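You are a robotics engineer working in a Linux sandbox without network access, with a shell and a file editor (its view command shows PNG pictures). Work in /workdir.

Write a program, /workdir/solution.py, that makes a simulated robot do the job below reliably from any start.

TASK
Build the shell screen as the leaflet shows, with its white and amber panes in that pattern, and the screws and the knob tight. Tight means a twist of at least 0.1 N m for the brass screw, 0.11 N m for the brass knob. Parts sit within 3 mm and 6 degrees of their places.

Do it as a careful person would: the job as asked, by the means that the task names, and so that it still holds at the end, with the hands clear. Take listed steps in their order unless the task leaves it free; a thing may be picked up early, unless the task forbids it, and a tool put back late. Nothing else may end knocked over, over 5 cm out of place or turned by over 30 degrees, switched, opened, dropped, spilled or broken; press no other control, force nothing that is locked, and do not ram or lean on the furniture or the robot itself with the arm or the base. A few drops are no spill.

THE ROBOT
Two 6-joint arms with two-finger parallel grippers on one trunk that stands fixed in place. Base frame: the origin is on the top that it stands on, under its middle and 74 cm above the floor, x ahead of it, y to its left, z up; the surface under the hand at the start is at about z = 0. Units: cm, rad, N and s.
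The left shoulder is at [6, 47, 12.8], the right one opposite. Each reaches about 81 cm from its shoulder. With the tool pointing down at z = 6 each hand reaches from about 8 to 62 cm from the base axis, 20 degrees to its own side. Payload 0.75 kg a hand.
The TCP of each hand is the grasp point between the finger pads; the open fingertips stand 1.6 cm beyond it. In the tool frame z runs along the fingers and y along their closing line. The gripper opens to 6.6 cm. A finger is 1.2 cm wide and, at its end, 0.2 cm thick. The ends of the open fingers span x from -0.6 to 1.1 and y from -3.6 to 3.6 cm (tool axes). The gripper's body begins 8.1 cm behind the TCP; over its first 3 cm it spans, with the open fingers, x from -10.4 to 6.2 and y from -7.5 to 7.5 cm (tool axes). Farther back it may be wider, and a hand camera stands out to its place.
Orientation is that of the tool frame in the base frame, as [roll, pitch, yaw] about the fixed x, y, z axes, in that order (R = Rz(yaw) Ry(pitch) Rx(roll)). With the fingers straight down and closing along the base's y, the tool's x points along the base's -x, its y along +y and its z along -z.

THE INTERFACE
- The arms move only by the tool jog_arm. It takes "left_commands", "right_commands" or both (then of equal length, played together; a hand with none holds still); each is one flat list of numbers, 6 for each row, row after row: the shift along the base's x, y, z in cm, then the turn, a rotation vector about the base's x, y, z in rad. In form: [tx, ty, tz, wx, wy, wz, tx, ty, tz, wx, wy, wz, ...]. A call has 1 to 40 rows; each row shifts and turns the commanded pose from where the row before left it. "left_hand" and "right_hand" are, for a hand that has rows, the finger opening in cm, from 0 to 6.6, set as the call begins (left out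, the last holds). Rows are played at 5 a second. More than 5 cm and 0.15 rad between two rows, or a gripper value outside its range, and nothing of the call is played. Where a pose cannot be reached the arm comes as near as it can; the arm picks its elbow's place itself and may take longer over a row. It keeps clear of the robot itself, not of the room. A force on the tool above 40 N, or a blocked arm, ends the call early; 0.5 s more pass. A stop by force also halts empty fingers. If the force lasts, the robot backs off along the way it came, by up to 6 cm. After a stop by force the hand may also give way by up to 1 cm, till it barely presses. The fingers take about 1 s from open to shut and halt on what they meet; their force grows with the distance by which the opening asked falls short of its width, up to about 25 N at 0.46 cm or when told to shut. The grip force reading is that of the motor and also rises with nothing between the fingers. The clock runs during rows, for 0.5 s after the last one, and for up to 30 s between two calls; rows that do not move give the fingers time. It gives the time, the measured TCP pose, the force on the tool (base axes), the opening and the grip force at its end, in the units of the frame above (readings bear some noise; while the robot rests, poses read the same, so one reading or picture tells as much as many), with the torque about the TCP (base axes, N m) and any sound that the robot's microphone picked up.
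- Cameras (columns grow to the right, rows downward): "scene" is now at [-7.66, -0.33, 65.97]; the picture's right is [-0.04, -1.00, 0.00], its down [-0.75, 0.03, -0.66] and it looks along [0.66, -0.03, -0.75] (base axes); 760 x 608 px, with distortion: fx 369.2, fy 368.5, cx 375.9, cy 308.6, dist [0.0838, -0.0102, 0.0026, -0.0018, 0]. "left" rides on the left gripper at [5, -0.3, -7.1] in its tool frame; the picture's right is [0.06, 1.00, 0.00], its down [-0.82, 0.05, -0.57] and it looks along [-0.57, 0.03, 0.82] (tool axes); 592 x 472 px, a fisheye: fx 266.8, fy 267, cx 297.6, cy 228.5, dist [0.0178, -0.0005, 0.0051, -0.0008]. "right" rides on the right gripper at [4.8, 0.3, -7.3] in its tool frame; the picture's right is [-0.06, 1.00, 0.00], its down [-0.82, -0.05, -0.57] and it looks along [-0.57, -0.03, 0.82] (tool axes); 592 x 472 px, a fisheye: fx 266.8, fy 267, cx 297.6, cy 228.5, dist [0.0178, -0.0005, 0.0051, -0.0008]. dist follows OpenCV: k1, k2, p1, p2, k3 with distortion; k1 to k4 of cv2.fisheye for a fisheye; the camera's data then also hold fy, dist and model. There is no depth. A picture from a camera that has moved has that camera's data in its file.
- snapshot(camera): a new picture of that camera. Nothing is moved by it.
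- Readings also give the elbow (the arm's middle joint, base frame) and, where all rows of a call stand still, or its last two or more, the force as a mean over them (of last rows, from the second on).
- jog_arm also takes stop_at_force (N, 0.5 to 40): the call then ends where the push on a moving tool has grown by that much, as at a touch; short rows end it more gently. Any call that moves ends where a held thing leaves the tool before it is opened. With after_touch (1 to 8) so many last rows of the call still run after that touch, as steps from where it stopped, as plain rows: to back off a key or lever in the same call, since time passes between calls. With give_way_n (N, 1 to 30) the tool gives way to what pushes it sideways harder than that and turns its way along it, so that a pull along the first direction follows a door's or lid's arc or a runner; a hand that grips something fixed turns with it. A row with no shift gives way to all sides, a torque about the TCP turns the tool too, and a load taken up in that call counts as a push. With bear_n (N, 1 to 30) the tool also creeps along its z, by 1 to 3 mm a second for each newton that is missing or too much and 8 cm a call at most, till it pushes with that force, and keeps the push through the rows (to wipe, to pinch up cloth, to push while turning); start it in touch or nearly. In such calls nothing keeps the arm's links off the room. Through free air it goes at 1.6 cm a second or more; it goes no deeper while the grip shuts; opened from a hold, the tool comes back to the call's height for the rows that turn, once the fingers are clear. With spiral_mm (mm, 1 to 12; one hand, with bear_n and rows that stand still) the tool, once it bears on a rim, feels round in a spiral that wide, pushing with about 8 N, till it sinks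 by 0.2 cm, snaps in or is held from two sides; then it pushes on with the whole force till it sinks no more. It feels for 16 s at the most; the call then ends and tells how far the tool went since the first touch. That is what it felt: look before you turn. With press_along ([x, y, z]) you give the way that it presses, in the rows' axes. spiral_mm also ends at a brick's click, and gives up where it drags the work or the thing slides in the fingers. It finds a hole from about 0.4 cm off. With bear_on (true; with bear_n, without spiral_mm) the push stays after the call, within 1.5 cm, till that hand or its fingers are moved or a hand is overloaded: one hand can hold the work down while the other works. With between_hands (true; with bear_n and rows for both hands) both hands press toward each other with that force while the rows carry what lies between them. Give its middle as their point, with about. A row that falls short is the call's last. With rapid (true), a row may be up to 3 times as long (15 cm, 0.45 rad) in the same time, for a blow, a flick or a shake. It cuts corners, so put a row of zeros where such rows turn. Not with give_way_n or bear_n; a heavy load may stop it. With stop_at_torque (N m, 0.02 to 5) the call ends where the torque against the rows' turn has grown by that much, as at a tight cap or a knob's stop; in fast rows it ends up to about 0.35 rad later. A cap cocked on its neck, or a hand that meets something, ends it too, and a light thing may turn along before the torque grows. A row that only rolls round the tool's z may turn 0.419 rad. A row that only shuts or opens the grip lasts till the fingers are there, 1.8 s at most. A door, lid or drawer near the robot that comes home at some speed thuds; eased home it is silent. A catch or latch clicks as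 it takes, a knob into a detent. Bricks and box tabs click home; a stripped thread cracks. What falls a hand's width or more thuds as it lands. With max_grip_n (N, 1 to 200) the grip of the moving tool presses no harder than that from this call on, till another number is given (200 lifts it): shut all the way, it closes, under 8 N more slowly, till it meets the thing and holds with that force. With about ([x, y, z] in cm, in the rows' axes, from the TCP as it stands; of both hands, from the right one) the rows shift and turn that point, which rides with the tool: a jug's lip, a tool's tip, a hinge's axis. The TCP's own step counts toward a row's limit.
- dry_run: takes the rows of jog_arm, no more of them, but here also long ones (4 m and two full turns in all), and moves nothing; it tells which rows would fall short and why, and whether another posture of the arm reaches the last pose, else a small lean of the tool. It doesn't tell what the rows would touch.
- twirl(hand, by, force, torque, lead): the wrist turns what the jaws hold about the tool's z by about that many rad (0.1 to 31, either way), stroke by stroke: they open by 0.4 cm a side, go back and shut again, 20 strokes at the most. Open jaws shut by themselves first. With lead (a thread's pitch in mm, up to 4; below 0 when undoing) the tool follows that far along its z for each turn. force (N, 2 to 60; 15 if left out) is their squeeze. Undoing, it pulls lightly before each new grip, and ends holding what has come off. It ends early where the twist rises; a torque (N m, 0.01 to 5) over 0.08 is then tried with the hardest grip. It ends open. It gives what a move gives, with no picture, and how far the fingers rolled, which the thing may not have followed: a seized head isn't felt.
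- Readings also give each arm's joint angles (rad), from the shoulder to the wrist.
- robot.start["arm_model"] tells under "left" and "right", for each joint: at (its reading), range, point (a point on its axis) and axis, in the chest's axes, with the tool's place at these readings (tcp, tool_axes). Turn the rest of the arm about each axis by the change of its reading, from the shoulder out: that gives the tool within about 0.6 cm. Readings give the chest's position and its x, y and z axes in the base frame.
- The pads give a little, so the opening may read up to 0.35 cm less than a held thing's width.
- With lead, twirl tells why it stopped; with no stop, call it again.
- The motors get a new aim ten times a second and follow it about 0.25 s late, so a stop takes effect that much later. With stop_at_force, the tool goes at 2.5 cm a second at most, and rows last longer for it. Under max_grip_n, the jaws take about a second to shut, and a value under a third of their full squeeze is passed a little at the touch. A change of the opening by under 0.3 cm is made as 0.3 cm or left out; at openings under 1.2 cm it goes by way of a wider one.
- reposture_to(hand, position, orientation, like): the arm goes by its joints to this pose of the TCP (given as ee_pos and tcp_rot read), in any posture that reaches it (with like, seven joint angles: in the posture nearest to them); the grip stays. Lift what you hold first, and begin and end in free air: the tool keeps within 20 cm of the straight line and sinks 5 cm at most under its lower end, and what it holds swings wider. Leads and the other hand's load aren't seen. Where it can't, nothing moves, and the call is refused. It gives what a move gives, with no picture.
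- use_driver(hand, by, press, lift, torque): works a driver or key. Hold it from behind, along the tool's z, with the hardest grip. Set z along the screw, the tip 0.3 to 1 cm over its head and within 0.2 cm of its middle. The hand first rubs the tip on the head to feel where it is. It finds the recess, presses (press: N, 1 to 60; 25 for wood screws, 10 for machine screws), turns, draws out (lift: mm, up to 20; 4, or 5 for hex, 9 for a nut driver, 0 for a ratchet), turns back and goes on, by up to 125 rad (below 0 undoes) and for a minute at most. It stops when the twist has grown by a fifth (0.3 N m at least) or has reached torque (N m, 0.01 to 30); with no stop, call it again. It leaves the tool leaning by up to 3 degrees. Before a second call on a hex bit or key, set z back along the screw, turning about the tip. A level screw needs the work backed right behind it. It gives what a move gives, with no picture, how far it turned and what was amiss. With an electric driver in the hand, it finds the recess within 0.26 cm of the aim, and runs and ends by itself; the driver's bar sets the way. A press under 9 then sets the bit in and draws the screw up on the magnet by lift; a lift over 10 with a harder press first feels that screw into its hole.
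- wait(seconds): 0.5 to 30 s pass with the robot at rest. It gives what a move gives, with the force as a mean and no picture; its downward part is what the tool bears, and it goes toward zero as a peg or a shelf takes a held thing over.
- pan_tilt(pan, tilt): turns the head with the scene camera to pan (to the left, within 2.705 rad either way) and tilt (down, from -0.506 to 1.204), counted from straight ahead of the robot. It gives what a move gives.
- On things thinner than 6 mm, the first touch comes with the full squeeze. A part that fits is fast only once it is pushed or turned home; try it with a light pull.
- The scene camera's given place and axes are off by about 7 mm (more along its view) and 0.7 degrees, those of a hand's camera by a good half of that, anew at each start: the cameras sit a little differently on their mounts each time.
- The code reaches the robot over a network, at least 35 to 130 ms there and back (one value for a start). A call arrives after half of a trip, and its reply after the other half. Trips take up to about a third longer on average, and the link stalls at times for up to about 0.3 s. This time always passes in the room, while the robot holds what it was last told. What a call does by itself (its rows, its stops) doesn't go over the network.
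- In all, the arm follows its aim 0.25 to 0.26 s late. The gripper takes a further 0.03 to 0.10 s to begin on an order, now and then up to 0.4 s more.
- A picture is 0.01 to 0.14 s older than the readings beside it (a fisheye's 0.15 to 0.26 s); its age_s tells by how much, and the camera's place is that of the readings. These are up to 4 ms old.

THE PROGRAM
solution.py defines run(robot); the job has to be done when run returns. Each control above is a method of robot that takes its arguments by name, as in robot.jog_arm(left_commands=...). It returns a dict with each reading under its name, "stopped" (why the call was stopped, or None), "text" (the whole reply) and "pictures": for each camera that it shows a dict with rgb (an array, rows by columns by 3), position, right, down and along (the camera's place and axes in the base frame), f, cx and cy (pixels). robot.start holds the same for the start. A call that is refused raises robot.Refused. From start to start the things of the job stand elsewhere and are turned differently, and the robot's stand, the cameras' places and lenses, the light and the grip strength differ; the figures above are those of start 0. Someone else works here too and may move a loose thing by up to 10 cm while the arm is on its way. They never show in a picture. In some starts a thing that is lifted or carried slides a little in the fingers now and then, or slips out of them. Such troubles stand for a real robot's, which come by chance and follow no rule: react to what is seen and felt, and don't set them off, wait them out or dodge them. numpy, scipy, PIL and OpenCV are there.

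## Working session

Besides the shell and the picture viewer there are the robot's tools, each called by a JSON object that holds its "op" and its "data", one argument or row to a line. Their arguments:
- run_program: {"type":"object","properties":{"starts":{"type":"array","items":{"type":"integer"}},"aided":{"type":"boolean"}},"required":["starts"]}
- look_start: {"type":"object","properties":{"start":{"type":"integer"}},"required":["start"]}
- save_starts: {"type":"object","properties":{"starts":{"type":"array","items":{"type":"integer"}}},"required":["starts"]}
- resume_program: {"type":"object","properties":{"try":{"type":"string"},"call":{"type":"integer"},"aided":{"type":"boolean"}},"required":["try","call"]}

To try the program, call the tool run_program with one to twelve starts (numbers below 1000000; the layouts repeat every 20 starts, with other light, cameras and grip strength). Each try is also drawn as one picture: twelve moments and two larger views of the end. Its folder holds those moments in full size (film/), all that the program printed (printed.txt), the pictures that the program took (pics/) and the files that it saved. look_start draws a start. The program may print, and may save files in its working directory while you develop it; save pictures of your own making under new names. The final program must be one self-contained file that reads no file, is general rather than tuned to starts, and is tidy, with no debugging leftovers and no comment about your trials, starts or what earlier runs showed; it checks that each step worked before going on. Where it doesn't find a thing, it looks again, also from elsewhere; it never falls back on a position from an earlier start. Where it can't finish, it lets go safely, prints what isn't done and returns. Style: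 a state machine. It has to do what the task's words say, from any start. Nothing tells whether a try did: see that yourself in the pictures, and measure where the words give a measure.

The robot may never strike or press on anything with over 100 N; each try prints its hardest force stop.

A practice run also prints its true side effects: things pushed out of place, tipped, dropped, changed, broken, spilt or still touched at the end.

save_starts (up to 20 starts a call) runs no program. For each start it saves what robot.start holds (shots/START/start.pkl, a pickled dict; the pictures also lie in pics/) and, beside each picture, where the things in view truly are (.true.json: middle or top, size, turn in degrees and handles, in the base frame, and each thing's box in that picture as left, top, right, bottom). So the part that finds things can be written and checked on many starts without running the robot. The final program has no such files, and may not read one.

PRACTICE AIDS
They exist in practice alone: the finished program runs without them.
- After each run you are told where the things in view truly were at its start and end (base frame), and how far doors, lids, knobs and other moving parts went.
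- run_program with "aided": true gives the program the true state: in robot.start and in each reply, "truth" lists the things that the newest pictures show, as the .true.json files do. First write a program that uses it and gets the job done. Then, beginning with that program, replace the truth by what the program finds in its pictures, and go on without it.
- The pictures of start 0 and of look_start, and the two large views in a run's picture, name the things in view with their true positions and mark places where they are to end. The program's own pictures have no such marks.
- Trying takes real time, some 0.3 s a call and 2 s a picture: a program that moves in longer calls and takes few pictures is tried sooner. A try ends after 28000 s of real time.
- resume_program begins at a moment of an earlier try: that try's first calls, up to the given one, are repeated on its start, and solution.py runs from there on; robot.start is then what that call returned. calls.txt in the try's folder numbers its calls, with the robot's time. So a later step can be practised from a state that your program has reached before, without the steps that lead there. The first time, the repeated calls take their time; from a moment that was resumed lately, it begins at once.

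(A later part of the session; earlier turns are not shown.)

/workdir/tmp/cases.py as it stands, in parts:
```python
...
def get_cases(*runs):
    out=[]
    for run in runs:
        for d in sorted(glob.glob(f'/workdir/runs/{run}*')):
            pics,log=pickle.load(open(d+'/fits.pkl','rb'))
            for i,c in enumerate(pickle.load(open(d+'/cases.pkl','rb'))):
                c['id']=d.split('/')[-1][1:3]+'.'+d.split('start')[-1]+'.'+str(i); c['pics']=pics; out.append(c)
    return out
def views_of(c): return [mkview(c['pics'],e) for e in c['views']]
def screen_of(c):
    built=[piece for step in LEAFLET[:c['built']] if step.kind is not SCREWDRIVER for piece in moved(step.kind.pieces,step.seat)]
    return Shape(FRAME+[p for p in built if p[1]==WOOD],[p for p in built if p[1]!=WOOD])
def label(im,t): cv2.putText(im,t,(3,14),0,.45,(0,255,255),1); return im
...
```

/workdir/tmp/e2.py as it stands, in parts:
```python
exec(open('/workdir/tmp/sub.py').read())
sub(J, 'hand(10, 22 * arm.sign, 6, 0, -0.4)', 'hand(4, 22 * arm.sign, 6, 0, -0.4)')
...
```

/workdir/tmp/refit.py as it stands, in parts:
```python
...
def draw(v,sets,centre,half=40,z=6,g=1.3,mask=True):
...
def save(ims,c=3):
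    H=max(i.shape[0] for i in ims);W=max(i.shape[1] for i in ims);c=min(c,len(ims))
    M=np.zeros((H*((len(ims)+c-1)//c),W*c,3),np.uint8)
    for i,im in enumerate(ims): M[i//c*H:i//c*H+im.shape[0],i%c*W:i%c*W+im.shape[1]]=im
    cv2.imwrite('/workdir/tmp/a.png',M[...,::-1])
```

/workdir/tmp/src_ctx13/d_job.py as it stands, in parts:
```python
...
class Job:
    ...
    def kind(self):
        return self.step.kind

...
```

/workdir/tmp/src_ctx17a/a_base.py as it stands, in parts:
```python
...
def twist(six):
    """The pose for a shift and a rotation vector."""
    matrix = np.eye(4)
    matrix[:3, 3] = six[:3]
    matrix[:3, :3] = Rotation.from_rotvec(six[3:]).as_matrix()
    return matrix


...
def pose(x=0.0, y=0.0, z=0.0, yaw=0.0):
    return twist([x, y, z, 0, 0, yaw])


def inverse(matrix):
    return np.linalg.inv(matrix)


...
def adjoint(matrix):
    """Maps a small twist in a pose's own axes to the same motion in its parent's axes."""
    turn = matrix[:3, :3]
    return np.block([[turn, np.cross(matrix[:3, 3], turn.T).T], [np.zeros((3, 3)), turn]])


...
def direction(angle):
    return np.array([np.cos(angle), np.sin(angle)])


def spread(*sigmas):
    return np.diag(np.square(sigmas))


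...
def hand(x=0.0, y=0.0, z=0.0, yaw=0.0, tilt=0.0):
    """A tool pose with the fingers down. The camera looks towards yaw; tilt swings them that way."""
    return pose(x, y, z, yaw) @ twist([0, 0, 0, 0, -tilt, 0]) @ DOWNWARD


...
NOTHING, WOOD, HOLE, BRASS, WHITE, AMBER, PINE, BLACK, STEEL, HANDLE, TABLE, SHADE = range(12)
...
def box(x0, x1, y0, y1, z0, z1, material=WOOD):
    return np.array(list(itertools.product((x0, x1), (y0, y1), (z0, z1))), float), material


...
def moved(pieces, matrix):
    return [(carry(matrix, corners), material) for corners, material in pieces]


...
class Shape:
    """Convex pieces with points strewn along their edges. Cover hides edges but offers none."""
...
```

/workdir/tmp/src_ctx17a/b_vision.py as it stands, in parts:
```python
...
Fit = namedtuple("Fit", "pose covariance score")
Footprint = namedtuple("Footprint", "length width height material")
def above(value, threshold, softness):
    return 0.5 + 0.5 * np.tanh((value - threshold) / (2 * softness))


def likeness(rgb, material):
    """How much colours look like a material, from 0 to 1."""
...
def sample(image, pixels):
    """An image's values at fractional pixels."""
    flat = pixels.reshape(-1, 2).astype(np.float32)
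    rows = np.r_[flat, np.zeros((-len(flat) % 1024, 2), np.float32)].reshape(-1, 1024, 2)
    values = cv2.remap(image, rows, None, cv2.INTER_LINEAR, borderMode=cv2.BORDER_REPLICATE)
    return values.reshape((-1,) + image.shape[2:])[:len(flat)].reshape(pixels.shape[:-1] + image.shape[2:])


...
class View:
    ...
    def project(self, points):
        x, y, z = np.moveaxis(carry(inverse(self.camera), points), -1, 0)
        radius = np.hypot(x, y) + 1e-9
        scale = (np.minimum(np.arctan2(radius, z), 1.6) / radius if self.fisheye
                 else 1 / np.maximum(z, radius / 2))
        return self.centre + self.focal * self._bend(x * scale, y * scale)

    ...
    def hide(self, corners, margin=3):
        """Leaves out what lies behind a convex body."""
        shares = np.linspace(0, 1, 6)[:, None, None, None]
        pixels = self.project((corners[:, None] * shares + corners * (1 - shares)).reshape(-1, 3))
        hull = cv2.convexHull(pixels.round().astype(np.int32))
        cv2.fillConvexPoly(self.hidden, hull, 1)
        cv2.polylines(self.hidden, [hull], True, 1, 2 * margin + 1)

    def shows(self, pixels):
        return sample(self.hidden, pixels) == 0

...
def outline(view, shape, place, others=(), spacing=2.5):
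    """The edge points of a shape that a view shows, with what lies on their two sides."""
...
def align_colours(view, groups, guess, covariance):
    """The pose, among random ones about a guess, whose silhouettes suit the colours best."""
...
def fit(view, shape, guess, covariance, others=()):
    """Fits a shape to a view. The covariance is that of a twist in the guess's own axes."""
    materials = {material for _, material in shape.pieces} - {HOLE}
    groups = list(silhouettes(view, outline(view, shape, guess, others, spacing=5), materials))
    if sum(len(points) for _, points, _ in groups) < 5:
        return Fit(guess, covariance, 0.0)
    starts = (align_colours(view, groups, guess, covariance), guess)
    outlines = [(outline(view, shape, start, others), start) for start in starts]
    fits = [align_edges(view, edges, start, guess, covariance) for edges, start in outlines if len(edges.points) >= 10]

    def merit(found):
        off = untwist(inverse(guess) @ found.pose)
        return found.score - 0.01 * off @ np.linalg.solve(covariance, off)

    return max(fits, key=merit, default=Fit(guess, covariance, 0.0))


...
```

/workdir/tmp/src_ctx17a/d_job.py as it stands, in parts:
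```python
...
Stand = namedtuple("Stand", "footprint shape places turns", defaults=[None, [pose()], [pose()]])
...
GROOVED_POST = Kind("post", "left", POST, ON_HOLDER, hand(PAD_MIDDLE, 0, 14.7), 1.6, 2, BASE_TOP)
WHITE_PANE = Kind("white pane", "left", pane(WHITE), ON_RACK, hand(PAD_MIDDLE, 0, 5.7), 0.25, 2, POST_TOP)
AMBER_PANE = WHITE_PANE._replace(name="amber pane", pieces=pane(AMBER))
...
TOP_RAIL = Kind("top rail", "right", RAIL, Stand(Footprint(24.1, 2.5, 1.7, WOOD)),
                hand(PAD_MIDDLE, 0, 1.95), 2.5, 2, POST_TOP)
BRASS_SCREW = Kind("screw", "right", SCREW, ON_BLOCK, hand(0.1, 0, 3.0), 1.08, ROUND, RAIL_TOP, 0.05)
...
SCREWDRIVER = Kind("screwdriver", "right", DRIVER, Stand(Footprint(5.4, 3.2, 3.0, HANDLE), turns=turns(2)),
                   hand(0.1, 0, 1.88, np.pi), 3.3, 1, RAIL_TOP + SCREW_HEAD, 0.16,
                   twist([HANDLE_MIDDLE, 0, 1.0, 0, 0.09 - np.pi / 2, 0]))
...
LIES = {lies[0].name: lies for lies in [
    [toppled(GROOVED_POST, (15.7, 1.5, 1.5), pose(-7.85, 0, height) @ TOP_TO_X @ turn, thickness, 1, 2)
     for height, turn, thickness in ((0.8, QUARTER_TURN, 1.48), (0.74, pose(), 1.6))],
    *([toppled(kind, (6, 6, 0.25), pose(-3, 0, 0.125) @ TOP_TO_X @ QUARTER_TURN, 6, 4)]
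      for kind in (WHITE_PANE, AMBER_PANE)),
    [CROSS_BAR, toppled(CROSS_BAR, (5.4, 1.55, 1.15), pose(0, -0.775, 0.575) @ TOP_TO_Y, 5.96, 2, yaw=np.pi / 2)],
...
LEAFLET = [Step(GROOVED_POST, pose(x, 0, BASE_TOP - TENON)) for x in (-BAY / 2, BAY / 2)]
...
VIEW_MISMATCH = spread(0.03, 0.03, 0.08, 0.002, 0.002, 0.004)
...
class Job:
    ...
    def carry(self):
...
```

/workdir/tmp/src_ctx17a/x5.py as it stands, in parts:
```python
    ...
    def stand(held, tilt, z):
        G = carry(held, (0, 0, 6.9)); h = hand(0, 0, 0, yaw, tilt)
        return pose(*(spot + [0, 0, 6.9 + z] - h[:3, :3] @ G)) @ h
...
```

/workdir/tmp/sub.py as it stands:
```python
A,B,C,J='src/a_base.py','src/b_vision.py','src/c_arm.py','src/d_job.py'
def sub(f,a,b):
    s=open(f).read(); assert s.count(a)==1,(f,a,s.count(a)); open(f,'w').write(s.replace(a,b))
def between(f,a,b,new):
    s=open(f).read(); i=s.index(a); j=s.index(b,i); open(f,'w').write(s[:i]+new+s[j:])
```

View /workdir/tmp/a.png

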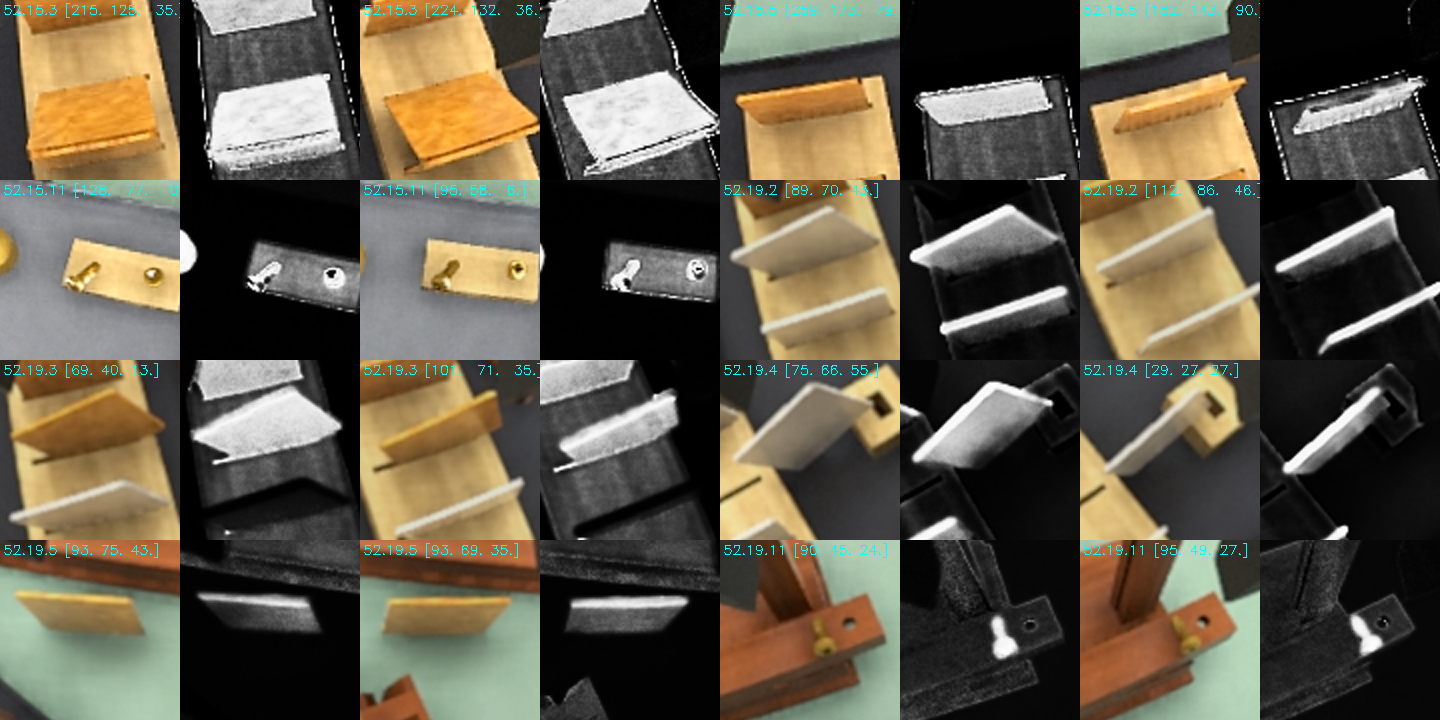

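```bash
cd /workdir; cat > tmp/loc_new.py <<'E'
def novelty(earlier, view):
    """How far each pixel differs from those about it in an earlier view, from 0 to 1."""
    old, new = (np.log(cv2.GaussianBlur(each.rgb, (0, 0), 0.7) + 25) for each in (earlier, view))
    near = np.ones((3, 3))
    return above(np.maximum(new - cv2.dilate(old, near), cv2.erode(old, near) - new).max(-1), 0.1, 0.02)


def silhouette_match(view, hints, hull, centres, turns, blur):
    """For each pose of a convex hull, how much of its silhouette bounds a hinted patch in a view, from 0 to 1."""
    sights = np.einsum("kj,kji->ki", view.camera[:3, 3] - centres, turns)[:, None] - hull.points
    which, index = np.nonzero(np.einsum("nfj,knj->knf", hull.faces, sights).prod(2) < 0)
    outward = np.cross(hull.tangents[index], sights[which, index])
    outward *= np.sign((outward * hull.faces[index].sum(1)).sum(1, keepdims=True))
    probes = hull.points[index] + np.multiply.outer((-blur, blur), outward / np.linalg.norm(outward, axis=1)[:, None])
    pixels = view.project(np.einsum("nij,pnj->pni", turns[which], probes) + centres[which])
    softness = 0.6 * blur * view.focal[0] / np.linalg.norm(view.camera[:3, 3] - centres.mean(0))
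    inside, outside = sample(cv2.GaussianBlur(np.dstack([np.log(view.rgb + 25), hints]), (0, 0), softness), pixels)
    contrast = np.linalg.norm((inside - outside)[:, :3], axis=1)
    match = np.where(view.shows(pixels[0]), inside[:, 3] * contrast / (contrast + CC), HIDDEN)
    return np.bincount(which, match, len(centres)) / np.maximum(np.bincount(which, None, len(centres)), 1)

HIDDEN = 0.2; CC=0.2
def contains(shape, points):
    return np.any([(points @ planes[:, :3].T + planes[:, 3]).max(1) < 0 for planes, _ in shape.solids], 0)

def rummage(clues, corners, eye, spot, solid, N=3000, seed=0):
    random, middle = np.random.default_rng(seed), (corners.min(0) + corners.max(0)) / 2
    corners = corners - middle
    half = corners.max(0)
    hull = Shape([(corners, NOTHING)])
    pick = slice(None, None, len(hull.points) // 150 + 1)
    hull.points, hull.tangents, hull.faces = hull.points[pick], hull.tangents[pick], hull.faces[pick]
    tilts = random.normal(0, 0.45, (N, 3)) * [1, 1, 0] * random.choice([0.05, 1], (N, 1))
    turns = Rotation.from_euler("z", random.uniform(0, 2 * np.pi, (N, 1))) * Rotation.from_rotvec(tilts)
    heights = random.uniform(0, 3.2, N) - (turns.as_matrix()[:, 2] @ corners.T).min(1)
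    centres = spot + np.outer((heights - spot[2]) / (eye - spot)[2], eye - spot)
    centres[:, :2] += random.normal(0, 0.5 + 0.2 * half.max(), (N, 2))
    levers = np.sqrt(half @ half - half ** 2)
    for stage, blur in enumerate(np.geomspace(np.clip(0.15 * half.max(), 0.25, 0.6), 0.12, 8)):
        matrices = turns.as_matrix()
        scores = sum(w * silhouette_match(view, hints, hull, centres, matrices, max(blur, least)) for view, hints, w, least in clues)
        foot = centres[:, 2] + (matrices[:, 2] @ corners.T).min(1)
        scores -= 0.03 * np.arccos(matrices[:, 2, 2]) + 0.3 * np.maximum(0, np.maximum(-0.3 - foot, foot - 3.5)) + solid(centres)
        keep = (100, 60, 40, 30, 20, 15, 10, 10)[stage]
        best = np.argsort(-scores)[:keep]
        found, score = twist(np.r_[centres[best[0]], turns[best[0]].as_rotvec()]), scores[best[0]]
        best = np.resize(best, 1000)
        noise = random.normal(0, 1.3 * blur, (len(best), 6)) * random.uniform(0.2, 1, (len(best), 1))
        noise[:keep] = 0
        centres, turns = centres[best] + noise[:, :3], turns[best] * Rotation.from_rotvec(noise[:, 3:] / levers)
    return found @ pose(*-middle), score
E
cat > tmp/loc.py <<'E'
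exec(open('/workdir/tmp/cases.py').read())
exec(open('/workdir/tmp/loc_new.py').read())
import time
def up(kind,size): return kind._replace(stand=Stand(Footprint(*size,kind.pieces[0][1]),turns=turns(2)[:1]))
for k,s in ((GROOVED_POST,(1.5,1.6,15.7)),(WHITE_PANE,(6,.25,6)),(AMBER_PANE,(6,.25,6)),(BRASS_SCREW,(1.1,1.1,2.1))):
    if len([l for l in LIES[k.name] if not l.toppled])==0: LIES[k.name].append(up(k,s))
def suspects(head,hints,footprint,count=3):
    x,y=np.meshgrid(np.arange(-2,50,.25),np.arange(-56,56,.25))
    px=head.project(np.stack([x,y,np.ones_like(x)],-1))
    plan=sample(hints,px)*head.shows(px)
    plan=cv2.GaussianBlur(plan,(0,0),max(footprint[:3])/1.2)
    out=[]
    while len(out)<count and plan.max()>0.02:
        p=np.unravel_index(plan.argmax(),plan.shape); out.append((np.array([x[p],y[p],1]),plan[p]))
        plan[np.hypot(x-x[p],y-y[p])<max(footprint[:3])/2+2]=0
    return out
args=[a for a in sys.argv[1:] if '.' not in a]; only=[a for a in sys.argv[1:] if '.' in a]
ims=[]
for c in get_cases(*args):
    if only and c['id'] not in only: continue
    b,a,*hs=views_of(c); kind=LEAFLET[c['step']].kind; lies=LIES[kind.name]; fp=lies[0].stand.footprint
    scr=screen_of(c); fr=c['frame']
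    for sg in (1,-1): a.hide(carry(hand(22,31*sg,26,-.6*sg),box(-12,7,-9,9,-40,3)[0]))
    hints=novelty(b,a)*(0.25+0.75*likeness(a.rgb,fp.material))
    t=np.array(c['truth']['centre']); eye=a.camera[:3,3]; tp=t+(1-t[2])/(eye-t)[2]*(eye-t)
    sus=suspects(a,hints,fp); ds=[np.linalg.norm(s-tp) for s,_ in sus]
    spot=next((s for (s,_),d in zip(sus,ds) if d<max(fp[:3])/2+1),None)
    txt=' '.join(f'{d:.1f}/{v:.2f}' for d,(_,v) in zip(ds,sus))
    if spot is None: spot=tp+[.5,.5,0]; txt+=' NONE'
    clues=[(v,np.sqrt(likeness(v.rgb,fp.material)),.4,0) for v in hs]+[(a,cv2.dilate(np.sqrt(hints),np.ones((3,3))),.2,.4)]
    t0=time.time(); res=[]
    for lie in lies:
        f=lie.stand.footprint
        corners=np.concatenate([p for p,m in moved(lie.pieces,lie.lying)])
        if kind in (TOP_RAIL,SCREWDRIVER): corners=np.clip(corners,[-f.length/2,-f.width/2,0],[f.length/2,f.width/2,f.height])
        place,score=rummage(clues,corners,eye,spot,lambda p:contains(scr,carry(inverse(fr),p)))
        shape=Shape(moved(lie.pieces,lie.lying)); half=np.array(f[:3])/2
        to=adjoint(pose(z=half[2])); doubt=to@spread(.25,.25,.25,*np.minimum(0.3/np.sqrt(half@half-half**2),.3))@to.T
        ss=[]; g=place
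        for v in hs:
            F=fit(v,shape,g,doubt,[(scr,fr)]); ss.append(F.score); g=F.pose; doubt=F.covariance+VIEW_MISMATCH*4
        res.append((score+np.mean(ss),g,lie,score,ss,place))
    score,place,lie,*_,rough=max(res,key=lambda r:r[0]); f=lie.stand.footprint
    ctr=carry(place,(0,0,f.height/2))
    print(c['id'],kind.name,txt,'|',' '.join(f'{r[3]:.2f}({r[4][0]:.2f},{r[4][1]:.2f})' for r in res),'err',ctr-t,'tilt %.0f'%np.degrees(np.arccos(place[2,2])),c['truth']['tilt'],'%.1fs'%(time.time()-t0))
    blk=Shape(moved(lie.pieces,lie.lying))
    for v in hs:
        half=90 if c['step'] in (0,1,11) else 45
        im=draw(v,[(v.project(carry(place,outline(v,blk,place,spacing=1.5).points)),(255,0,255))],v.project(t),half,4,mask=False)
        ims.append(label(cv2.resize(im,(190,190),interpolation=cv2.INTER_AREA),f"{c['id']} {score:.2f}"))
save(ims,10)
E
time python3 tmp/loc.py 052
```

```text
52.15.0 post 4.0/0.28 5.9/0.11 19.5/0.09 | 0.48(0.00,0.00) 0.49(0.00,0.60) 0.56(0.79,0.51) err [-0.82  0.24 -1.09] tilt 0 0 4.8s
52.15.1 post 1.9/0.28 8.2/0.12 11.8/0.10 | 0.50(0.37,0.00) 0.44(0.00,0.00) 0.50(0.51,0.24) err [-1.    0.13  0.56] tilt 6 0 4.6s
52.15.2 white pane 0.7/0.89 26.9/0.48 24.9/0.24 | 0.80(0.95,0.94) 0.75(0.95,0.94) err [-0.77  0.16  0.04] tilt 8 81 2.9s
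52.15.3 amber pane 2.9/0.43 6.1/0.03 5.8/0.02 | 0.57(0.88,0.94) 0.57(0.90,0.93) err [-1.24  0.29  0.07] tilt 44 44 2.8s
52.15.4 white pane 2.2/0.87 3.2/0.24 6.0/0.22 | 0.67(0.97,0.93) 0.68(0.97,0.94) err [-1.21  0.22  0.04] tilt 38 39 2.8s
52.15.5 amber pane  NONE | 0.37(0.63,0.69) 0.46(0.92,0.59) err [-1.1   0.24  0.65] tilt 4 0 2.8s
52.15.6 white pane 0.7/0.64 5.7/0.24 5.1/0.22 | 0.73(0.92,0.91) 0.71(0.94,0.76) err [-1.26  0.03 -0.05] tilt 29 90 2.8s
52.15.7 top rail 12.2/0.02 | 0.38(0.59,0.61) 0.39(0.61,0.43) err [-6.76  0.36 -0.83] tilt 1 0 3.3s
52.15.8 cross bar 1.9/0.77 29.3/0.21 4.0/0.14 | 0.63(0.00,0.00) 0.58(0.00,0.00) err [-0.51  0.35 -0.5 ] tilt 7 0 2.3s
52.15.9 cross bar 0.6/0.53 22.3/0.24 24.8/0.06 | 0.62(0.95,0.89) 0.56(0.96,0.87) err [-0.49  0.28 -0.09] tilt 1 0 2.4s
52.15.10 cross bar 0.6/0.65 4.9/0.16 4.7/0.07 | 0.65(0.83,0.87) 0.60(0.85,0.77) err [-0.44  0.08  0.18] tilt 5 0 2.4s
52.15.11 screw 20.9/0.05 24.6/0.03 19.7/0.03 NONE | 0.53(0.78,0.87) 0.52(0.78,0.55) err [-0.42  0.07 -0.01] tilt 14 74 1.7s
52.15.12 screw 0.1/0.45 37.6/0.10 18.7/0.06 | 0.54(0.94,0.83) 0.57(0.87,0.85) err [-0.42  0.05  0.15] tilt 2 0 1.7s
52.15.13 knob 41.0/0.04 10.7/0.03 44.8/0.03 NONE | 0.47(1.00,1.00) 0.36(0.50,0.66) err [-0.42  0.07 -0.63] tilt 5 0 1.7s
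52.19.0 post 4.7/0.13 5.1/0.09 14.6/0.03 | 0.43(0.65,0.64) 0.41(0.62,0.70) 0.50(0.80,0.71) err [ 0.82 -0.25  0.59] tilt 1 0 4.5s
52.19.1 post 1.3/0.35 9.1/0.16 8.5/0.07 | 0.67(0.97,0.80) 0.61(0.76,0.73) 0.61(0.65,0.58) err [ 0.82 -0.62 -0.1 ] tilt 5 84 4.5s
52.19.2 white pane 3.4/0.04 | 0.32(0.50,0.45) 0.46(0.62,0.94) err [ 1.6  -0.07  0.26] tilt 18 18 2.6s
52.19.3 amber pane 4.0/0.15 | 0.38(0.66,0.66) 0.45(0.71,0.75) err [ 0.82 -0.4  -0.18] tilt 22 68 2.6s
52.19.4 white pane 1.2/0.46 4.2/0.26 4.4/0.22 | 0.53(0.64,0.65) 0.56(0.79,0.81) err [ 1.19 -0.25 -0.05] tilt 23 152 2.6s
52.19.5 amber pane 1.5/0.25 3.7/0.08 6.2/0.06 | 0.33(0.70,0.76) 0.38(0.70,0.82) err [ 0.48 -1.34  0.49] tilt 23 178 2.6s
52.19.6 white pane 0.9/0.95 4.2/0.36 5.0/0.35 | 0.71(0.87,0.86) 0.66(0.87,0.87) err [ 0.69 -0.36  0.1 ] tilt 17 75 2.6s
52.19.7 top rail 8.9/0.15 5.3/0.13 19.2/0.12 | 0.50(0.43,0.46) 0.50(0.50,0.38) err [-1.46  0.19 -1.05] tilt 6 0 3.1s
52.19.8 cross bar 1.6/0.55 3.9/0.28 30.0/0.22 | 0.64(0.00,0.00) 0.61(0.00,0.00) err [-0.76 -1.59  0.58] tilt 29 180 2.2s
52.19.9 cross bar 0.6/0.63 13.8/0.23 4.9/0.06 | 0.68(0.68,0.55) 0.62(0.71,0.59) err [ 0.25 -0.68  0.62] tilt 4 90 2.3s
52.19.10 screw 0.9/0.47 57.8/0.04 29.3/0.03 | 0.15(0.14,0.10) 0.17(0.11,0.09) err [  7.1    0.05 -14.64] tilt 14 10 1.7s
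52.19.11 screw 0.7/0.41 37.0/0.02 | 0.49(0.81,0.28) 0.52(0.85,0.71) err [ 0.26 -1.24 -0.57] tilt 18 79 1.7s
52.19.12 knob  NONE | 0.41(0.84,0.93) 0.38(0.91,0.96) err [ 0.19 -0.79 -0.53] tilt 80 0 1.6s
real	1m17.598s
user	2m7.991s
sys	0m1.572s
```

View /workdir/tmp/a.png

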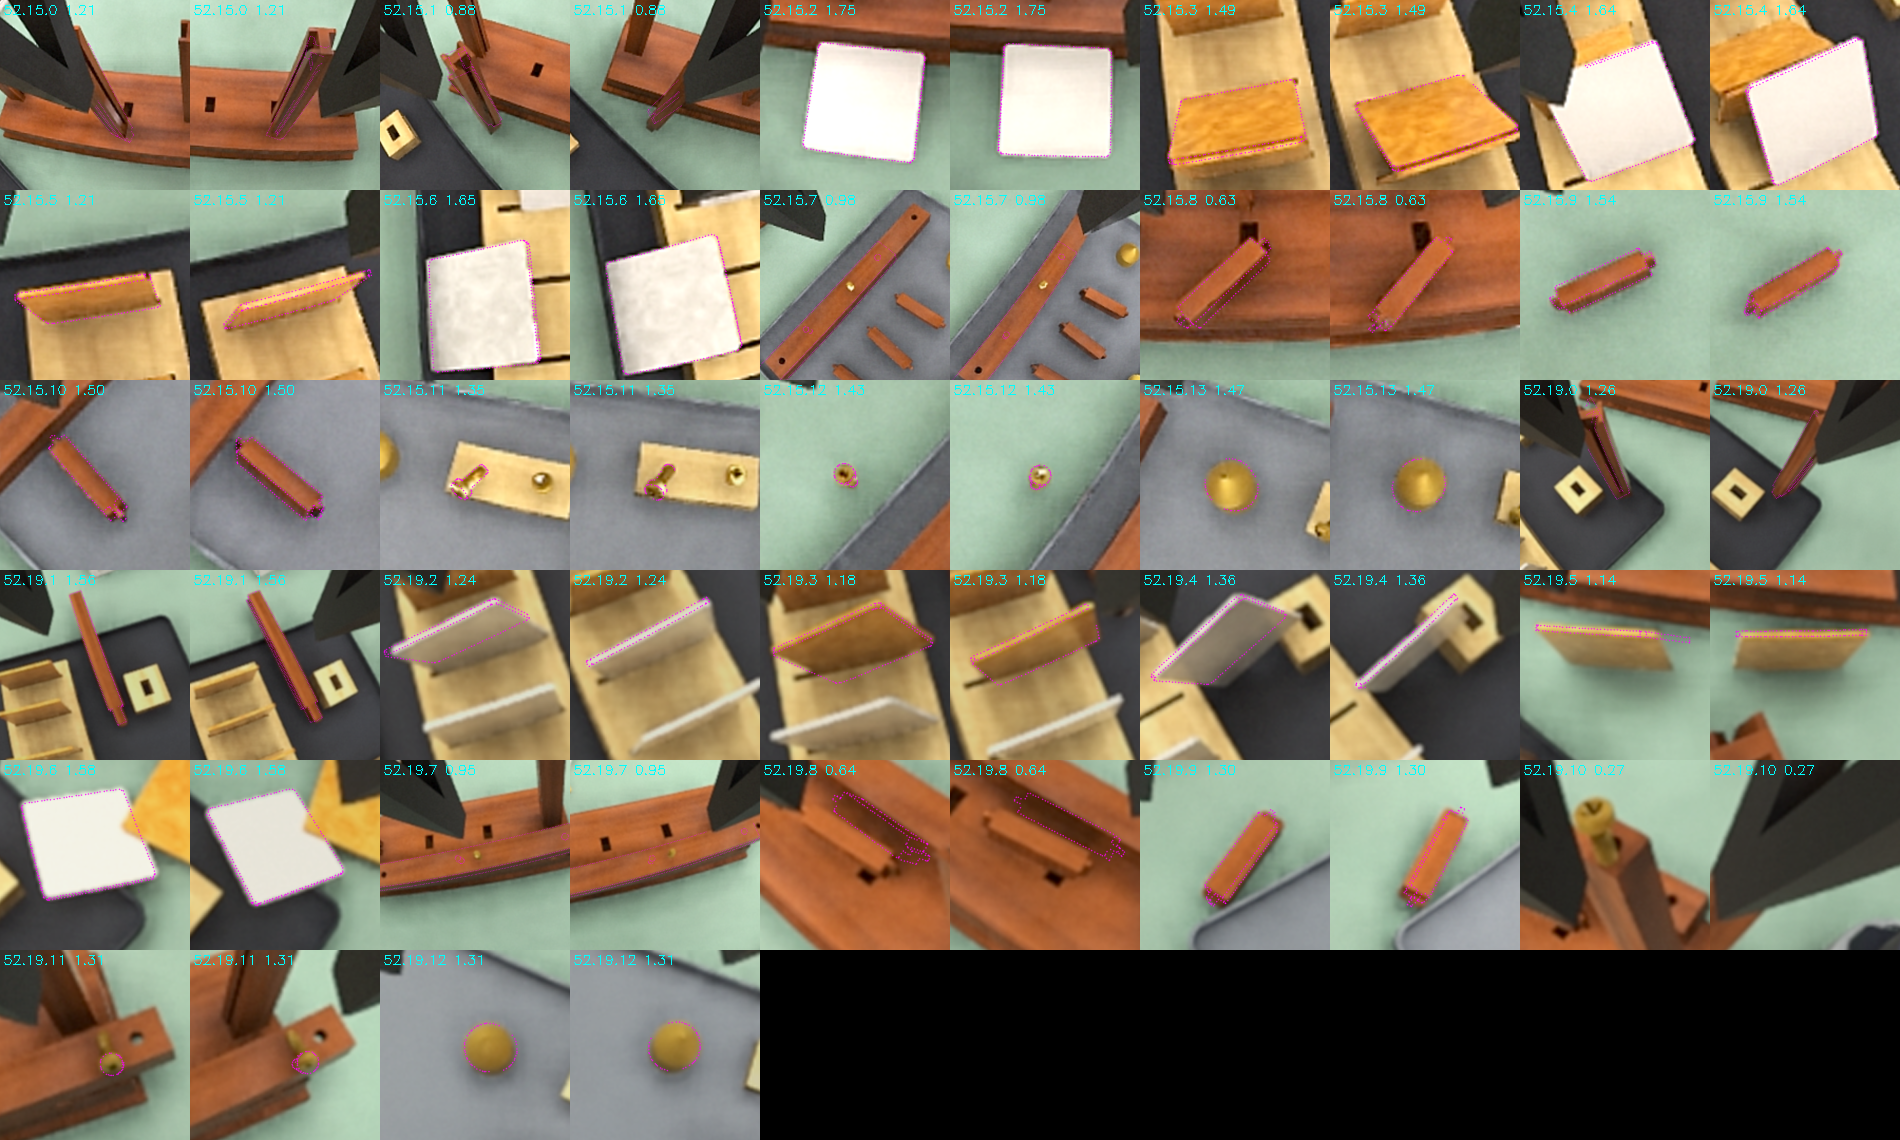

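```bash
cd /workdir; python3 - <<'E'
exec(open('/workdir/tmp/sub.py').read())
sub(B,'''    if sum(len(points) for _, points, _ in groups) < 5:
        return Fit(guess, covariance, 0.0)
    starts = (align_colours(view, groups, guess, covariance), guess)
''','''    stands_out = sum(len(points) for _, points, _ in groups) >= 5
    starts = (align_colours(view, groups, guess, covariance), guess) if stands_out else (guess,)
''')
f='tmp/loc_new.py'
sub(f,"inside[:, 3] * contrast / (contrast + CC)","inside[:, 3] * (1 - OUT * outside[:, 3] ** 2) * contrast / (contrast + CC)")
sub(f,"CC=0.2","CC=0.2; OUT=0.5")
sub(f,"solid, N=3000, seed=0)","solid, N=3000, seed=0, tilt=0.45)")
sub(f,"random.normal(0, 0.45, (N, 3))","random.normal(0, tilt, (N, 3))")
sub(f,"0.03 * np.arccos(matrices[:, 2, 2])","0.015 / tilt * np.arccos(matrices[:, 2, 2].clip(-1, 1))")
sub(f,"centres[best] + noise[:, :3], turns","centres[best] + turns[best].apply(noise[:, :3] * np.maximum(1, half / 3)), turns")
f='tmp/loc.py'
sub(f,"carry(inverse(fr),p)))","carry(inverse(fr),p)),tilt=0.1 if kind.twist else 0.45)")
sub(f,"np.minimum(0.3/np.sqrt(half@half-half**2),.3))","np.minimum(0.3/np.sqrt(half@half-half**2),[.08,.08,.3]))")
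sub(f,"    clues=[","    if NEG: spot=tp+np.r_[(max(fp[:3])*.8+5)*direction(c['step']*2.4),0]\n    clues=[")
sub(f,"args=[a for a in sys.argv[1:] if '.' not in a]","NEG='neg' in sys.argv; args=[a for a in sys.argv[1:] if '.' not in a and a!='neg']")
sub(f,"v.project(t),half","v.project(ctr if NEG else t),half")
E
export OMP_NUM_THREADS=1 OPENBLAS_NUM_THREADS=1; (python3 tmp/loc.py 052 neg | cut -d'|' -f2 | cut -d'e' -f1 > tmp/neg.txt; cp tmp/a.png tmp/neg.png) ; python3 tmp/loc.py 052 | sed 's/ [0-9][0-9./ NONE]*|/ |/' | paste - tmp/neg.txt
```

```text
52.15.0 post | 0.31(0.53,0.38) 0.32(0.31,0.30) 0.34(0.36,0.39) err [-1.16  2.28 -6.96] tilt 21 0 4.5s	 0.25(0.54,0.92) 0.25(0.37,0.90) 0.26(0.00,0.61) 
52.15.1 post | 0.31(0.40,0.23) 0.29(0.44,0.30) 0.40(0.53,0.33) err [-0.97  0.2  -0.11] tilt 3 0 4.5s	 0.18(0.15,0.21) 0.18(0.35,0.45) 0.18(0.00,0.00) 
52.15.2 white pane | 0.74(0.97,0.93) 0.69(0.95,0.94) err [-0.77  0.17  0.04] tilt 8 81 2.7s	 0.31(0.39,0.27) 0.32(0.48,0.24) 
52.15.3 amber pane | 0.44(0.91,0.90) 0.43(0.92,0.95) err [-1.23  0.29  0.08] tilt 44 44 2.6s	 0.29(0.69,0.33) 0.33(0.72,0.80) 
52.15.4 white pane | 0.62(0.97,0.94) 0.64(0.97,0.94) err [-1.21  0.22  0.04] tilt 38 39 2.7s	 0.22(0.30,0.30) 0.45(0.91,0.87) 
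52.15.5 amber pane  NONE | 0.27(0.86,0.36) 0.39(0.88,0.61) err [-1.15  0.27  0.95] tilt 4 0 2.6s	 0.12(0.00,0.04) 0.12(0.00,0.06) 
52.15.6 white pane | 0.67(0.92,0.92) 0.62(0.89,0.72) err [-1.26  0.03 -0.04] tilt 29 90 2.6s	 0.17(0.00,0.00) 0.17(0.00,0.00) 
52.15.7 top rail | 0.48(0.98,0.99) 0.43(0.83,0.88) err [-0.45  0.12 -0.71] tilt 0 0 3.2s	 0.25(0.00,0.67) 0.30(0.00,0.50) 
52.15.8 cross bar | 0.40(0.49,0.31) 0.37(0.41,0.45) err [-2.44 -1.46 -0.83] tilt 19 0 2.3s	 0.40(0.40,0.54) 0.34(0.43,0.42) 
52.15.9 cross bar | 0.57(0.99,0.84) 0.52(0.63,0.85) err [-0.48  0.28 -0.02] tilt 1 0 2.4s	 0.30(0.40,0.42) 0.30(0.43,0.46) 
52.15.10 cross bar | 0.60(0.92,0.88) 0.54(0.91,0.90) err [-0.44  0.08  0.16] tilt 6 0 2.3s	 0.10(0.11,0.22) 0.20(0.27,0.43) 
52.15.11 screw | 0.43(0.72,0.67) 0.39(0.60,0.61) err [-0.5   0.21  0.15] tilt 5 74 1.7s	 0.07(0.16,0.10) 0.08(0.15,0.13) 
52.15.12 screw | 0.34(0.56,0.47) 0.53(0.88,0.82) err [-0.44  0.05  0.19] tilt 2 0 1.6s	 0.09(0.14,0.00) 0.10(0.16,0.00) 
52.15.13 knob | 0.43(1.00,1.00) 0.34(0.61,0.46) err [-0.42  0.07 -0.63] tilt 3 0 1.7s	 0.04(0.05,0.05) 0.08(0.24,0.06) 
52.19.0 post | 0.39(0.78,0.89) 0.39(0.78,0.82) 0.47(0.85,0.88) err [ 0.71 -0.42  0.47] tilt 0 0 4.5s	 0.27(0.00,0.49) 0.27(0.00,0.58) 0.34(0.00,0.62) 
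52.19.1 post | 0.54(0.84,0.75) 0.50(0.68,0.73) 0.37(0.24,0.13) err [ 0.8  -0.61 -0.03] tilt 5 84 4.5s	 0.20(0.00,0.00) 0.20(0.00,0.00) 0.20(0.00,0.00) 
52.19.2 white pane | 0.27(0.48,0.42) 0.39(0.58,0.98) err [ 1.32 -0.49  0.17] tilt 23 18 2.6s	 0.18(0.26,0.76) 0.16(0.25,0.37) 
52.19.3 amber pane | 0.32(0.70,0.63) 0.37(0.75,0.75) err [ 0.82 -0.4  -0.19] tilt 21 68 2.6s	 0.22(0.99,0.37) 0.24(0.37,0.23) 
52.19.4 white pane | 0.43(0.73,0.82) 0.45(0.68,0.91) err [ 1.16 -0.18  0.21] tilt 23 152 2.6s	 0.18(0.10,0.31) 0.17(0.22,0.10) 
52.19.5 amber pane | 0.29(0.69,0.89) 0.32(0.70,0.82) err [ 0.24 -1.3   0.78] tilt 71 178 2.6s	 0.15(0.18,0.56) 0.17(0.49,0.17) 
52.19.6 white pane | 0.61(0.87,0.86) 0.50(0.87,0.87) err [ 0.68 -0.34  0.15] tilt 17 75 2.6s	 0.14(0.23,0.09) 0.24(0.51,0.11) 
52.19.7 top rail | 0.38(0.88,0.80) 0.40(0.50,0.44) err [ 0.34 -0.44 -0.57] tilt 2 0 3.0s	 0.25(0.56,0.33) 0.25(0.54,0.33) 
52.19.8 cross bar | 0.36(0.50,0.36) 0.35(0.51,0.53) err [-0.75 -1.52  0.38] tilt 23 180 2.2s	 0.26(0.64,0.54) 0.28(0.62,0.52) 
52.19.9 cross bar | 0.57(0.75,0.64) 0.55(0.87,0.84) err [ 0.35 -0.53 -0.01] tilt 2 90 2.2s	 0.28(0.13,0.19) 0.24(0.00,0.30) 
52.19.10 screw | 0.13(0.09,0.09) 0.13(0.08,0.04) err [  7.02   0.23 -14.95] tilt 0 10 1.6s	 0.16(0.19,0.00) 0.15(0.32,0.00) 
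52.19.11 screw | 0.34(0.80,0.63) 0.41(0.65,0.75) err [ 0.28 -1.34 -0.53] tilt 15 79 1.6s	 0.09(0.03,0.00) 0.09(0.03,0.00) 
52.19.12 knob  NONE | 0.38(0.88,1.00) 0.31(0.66,0.56) err [ 0.22 -0.79 -0.78] tilt 6 0 1.6s	 0.06(0.03,0.07) 0.07(0.05,0.11) 
```

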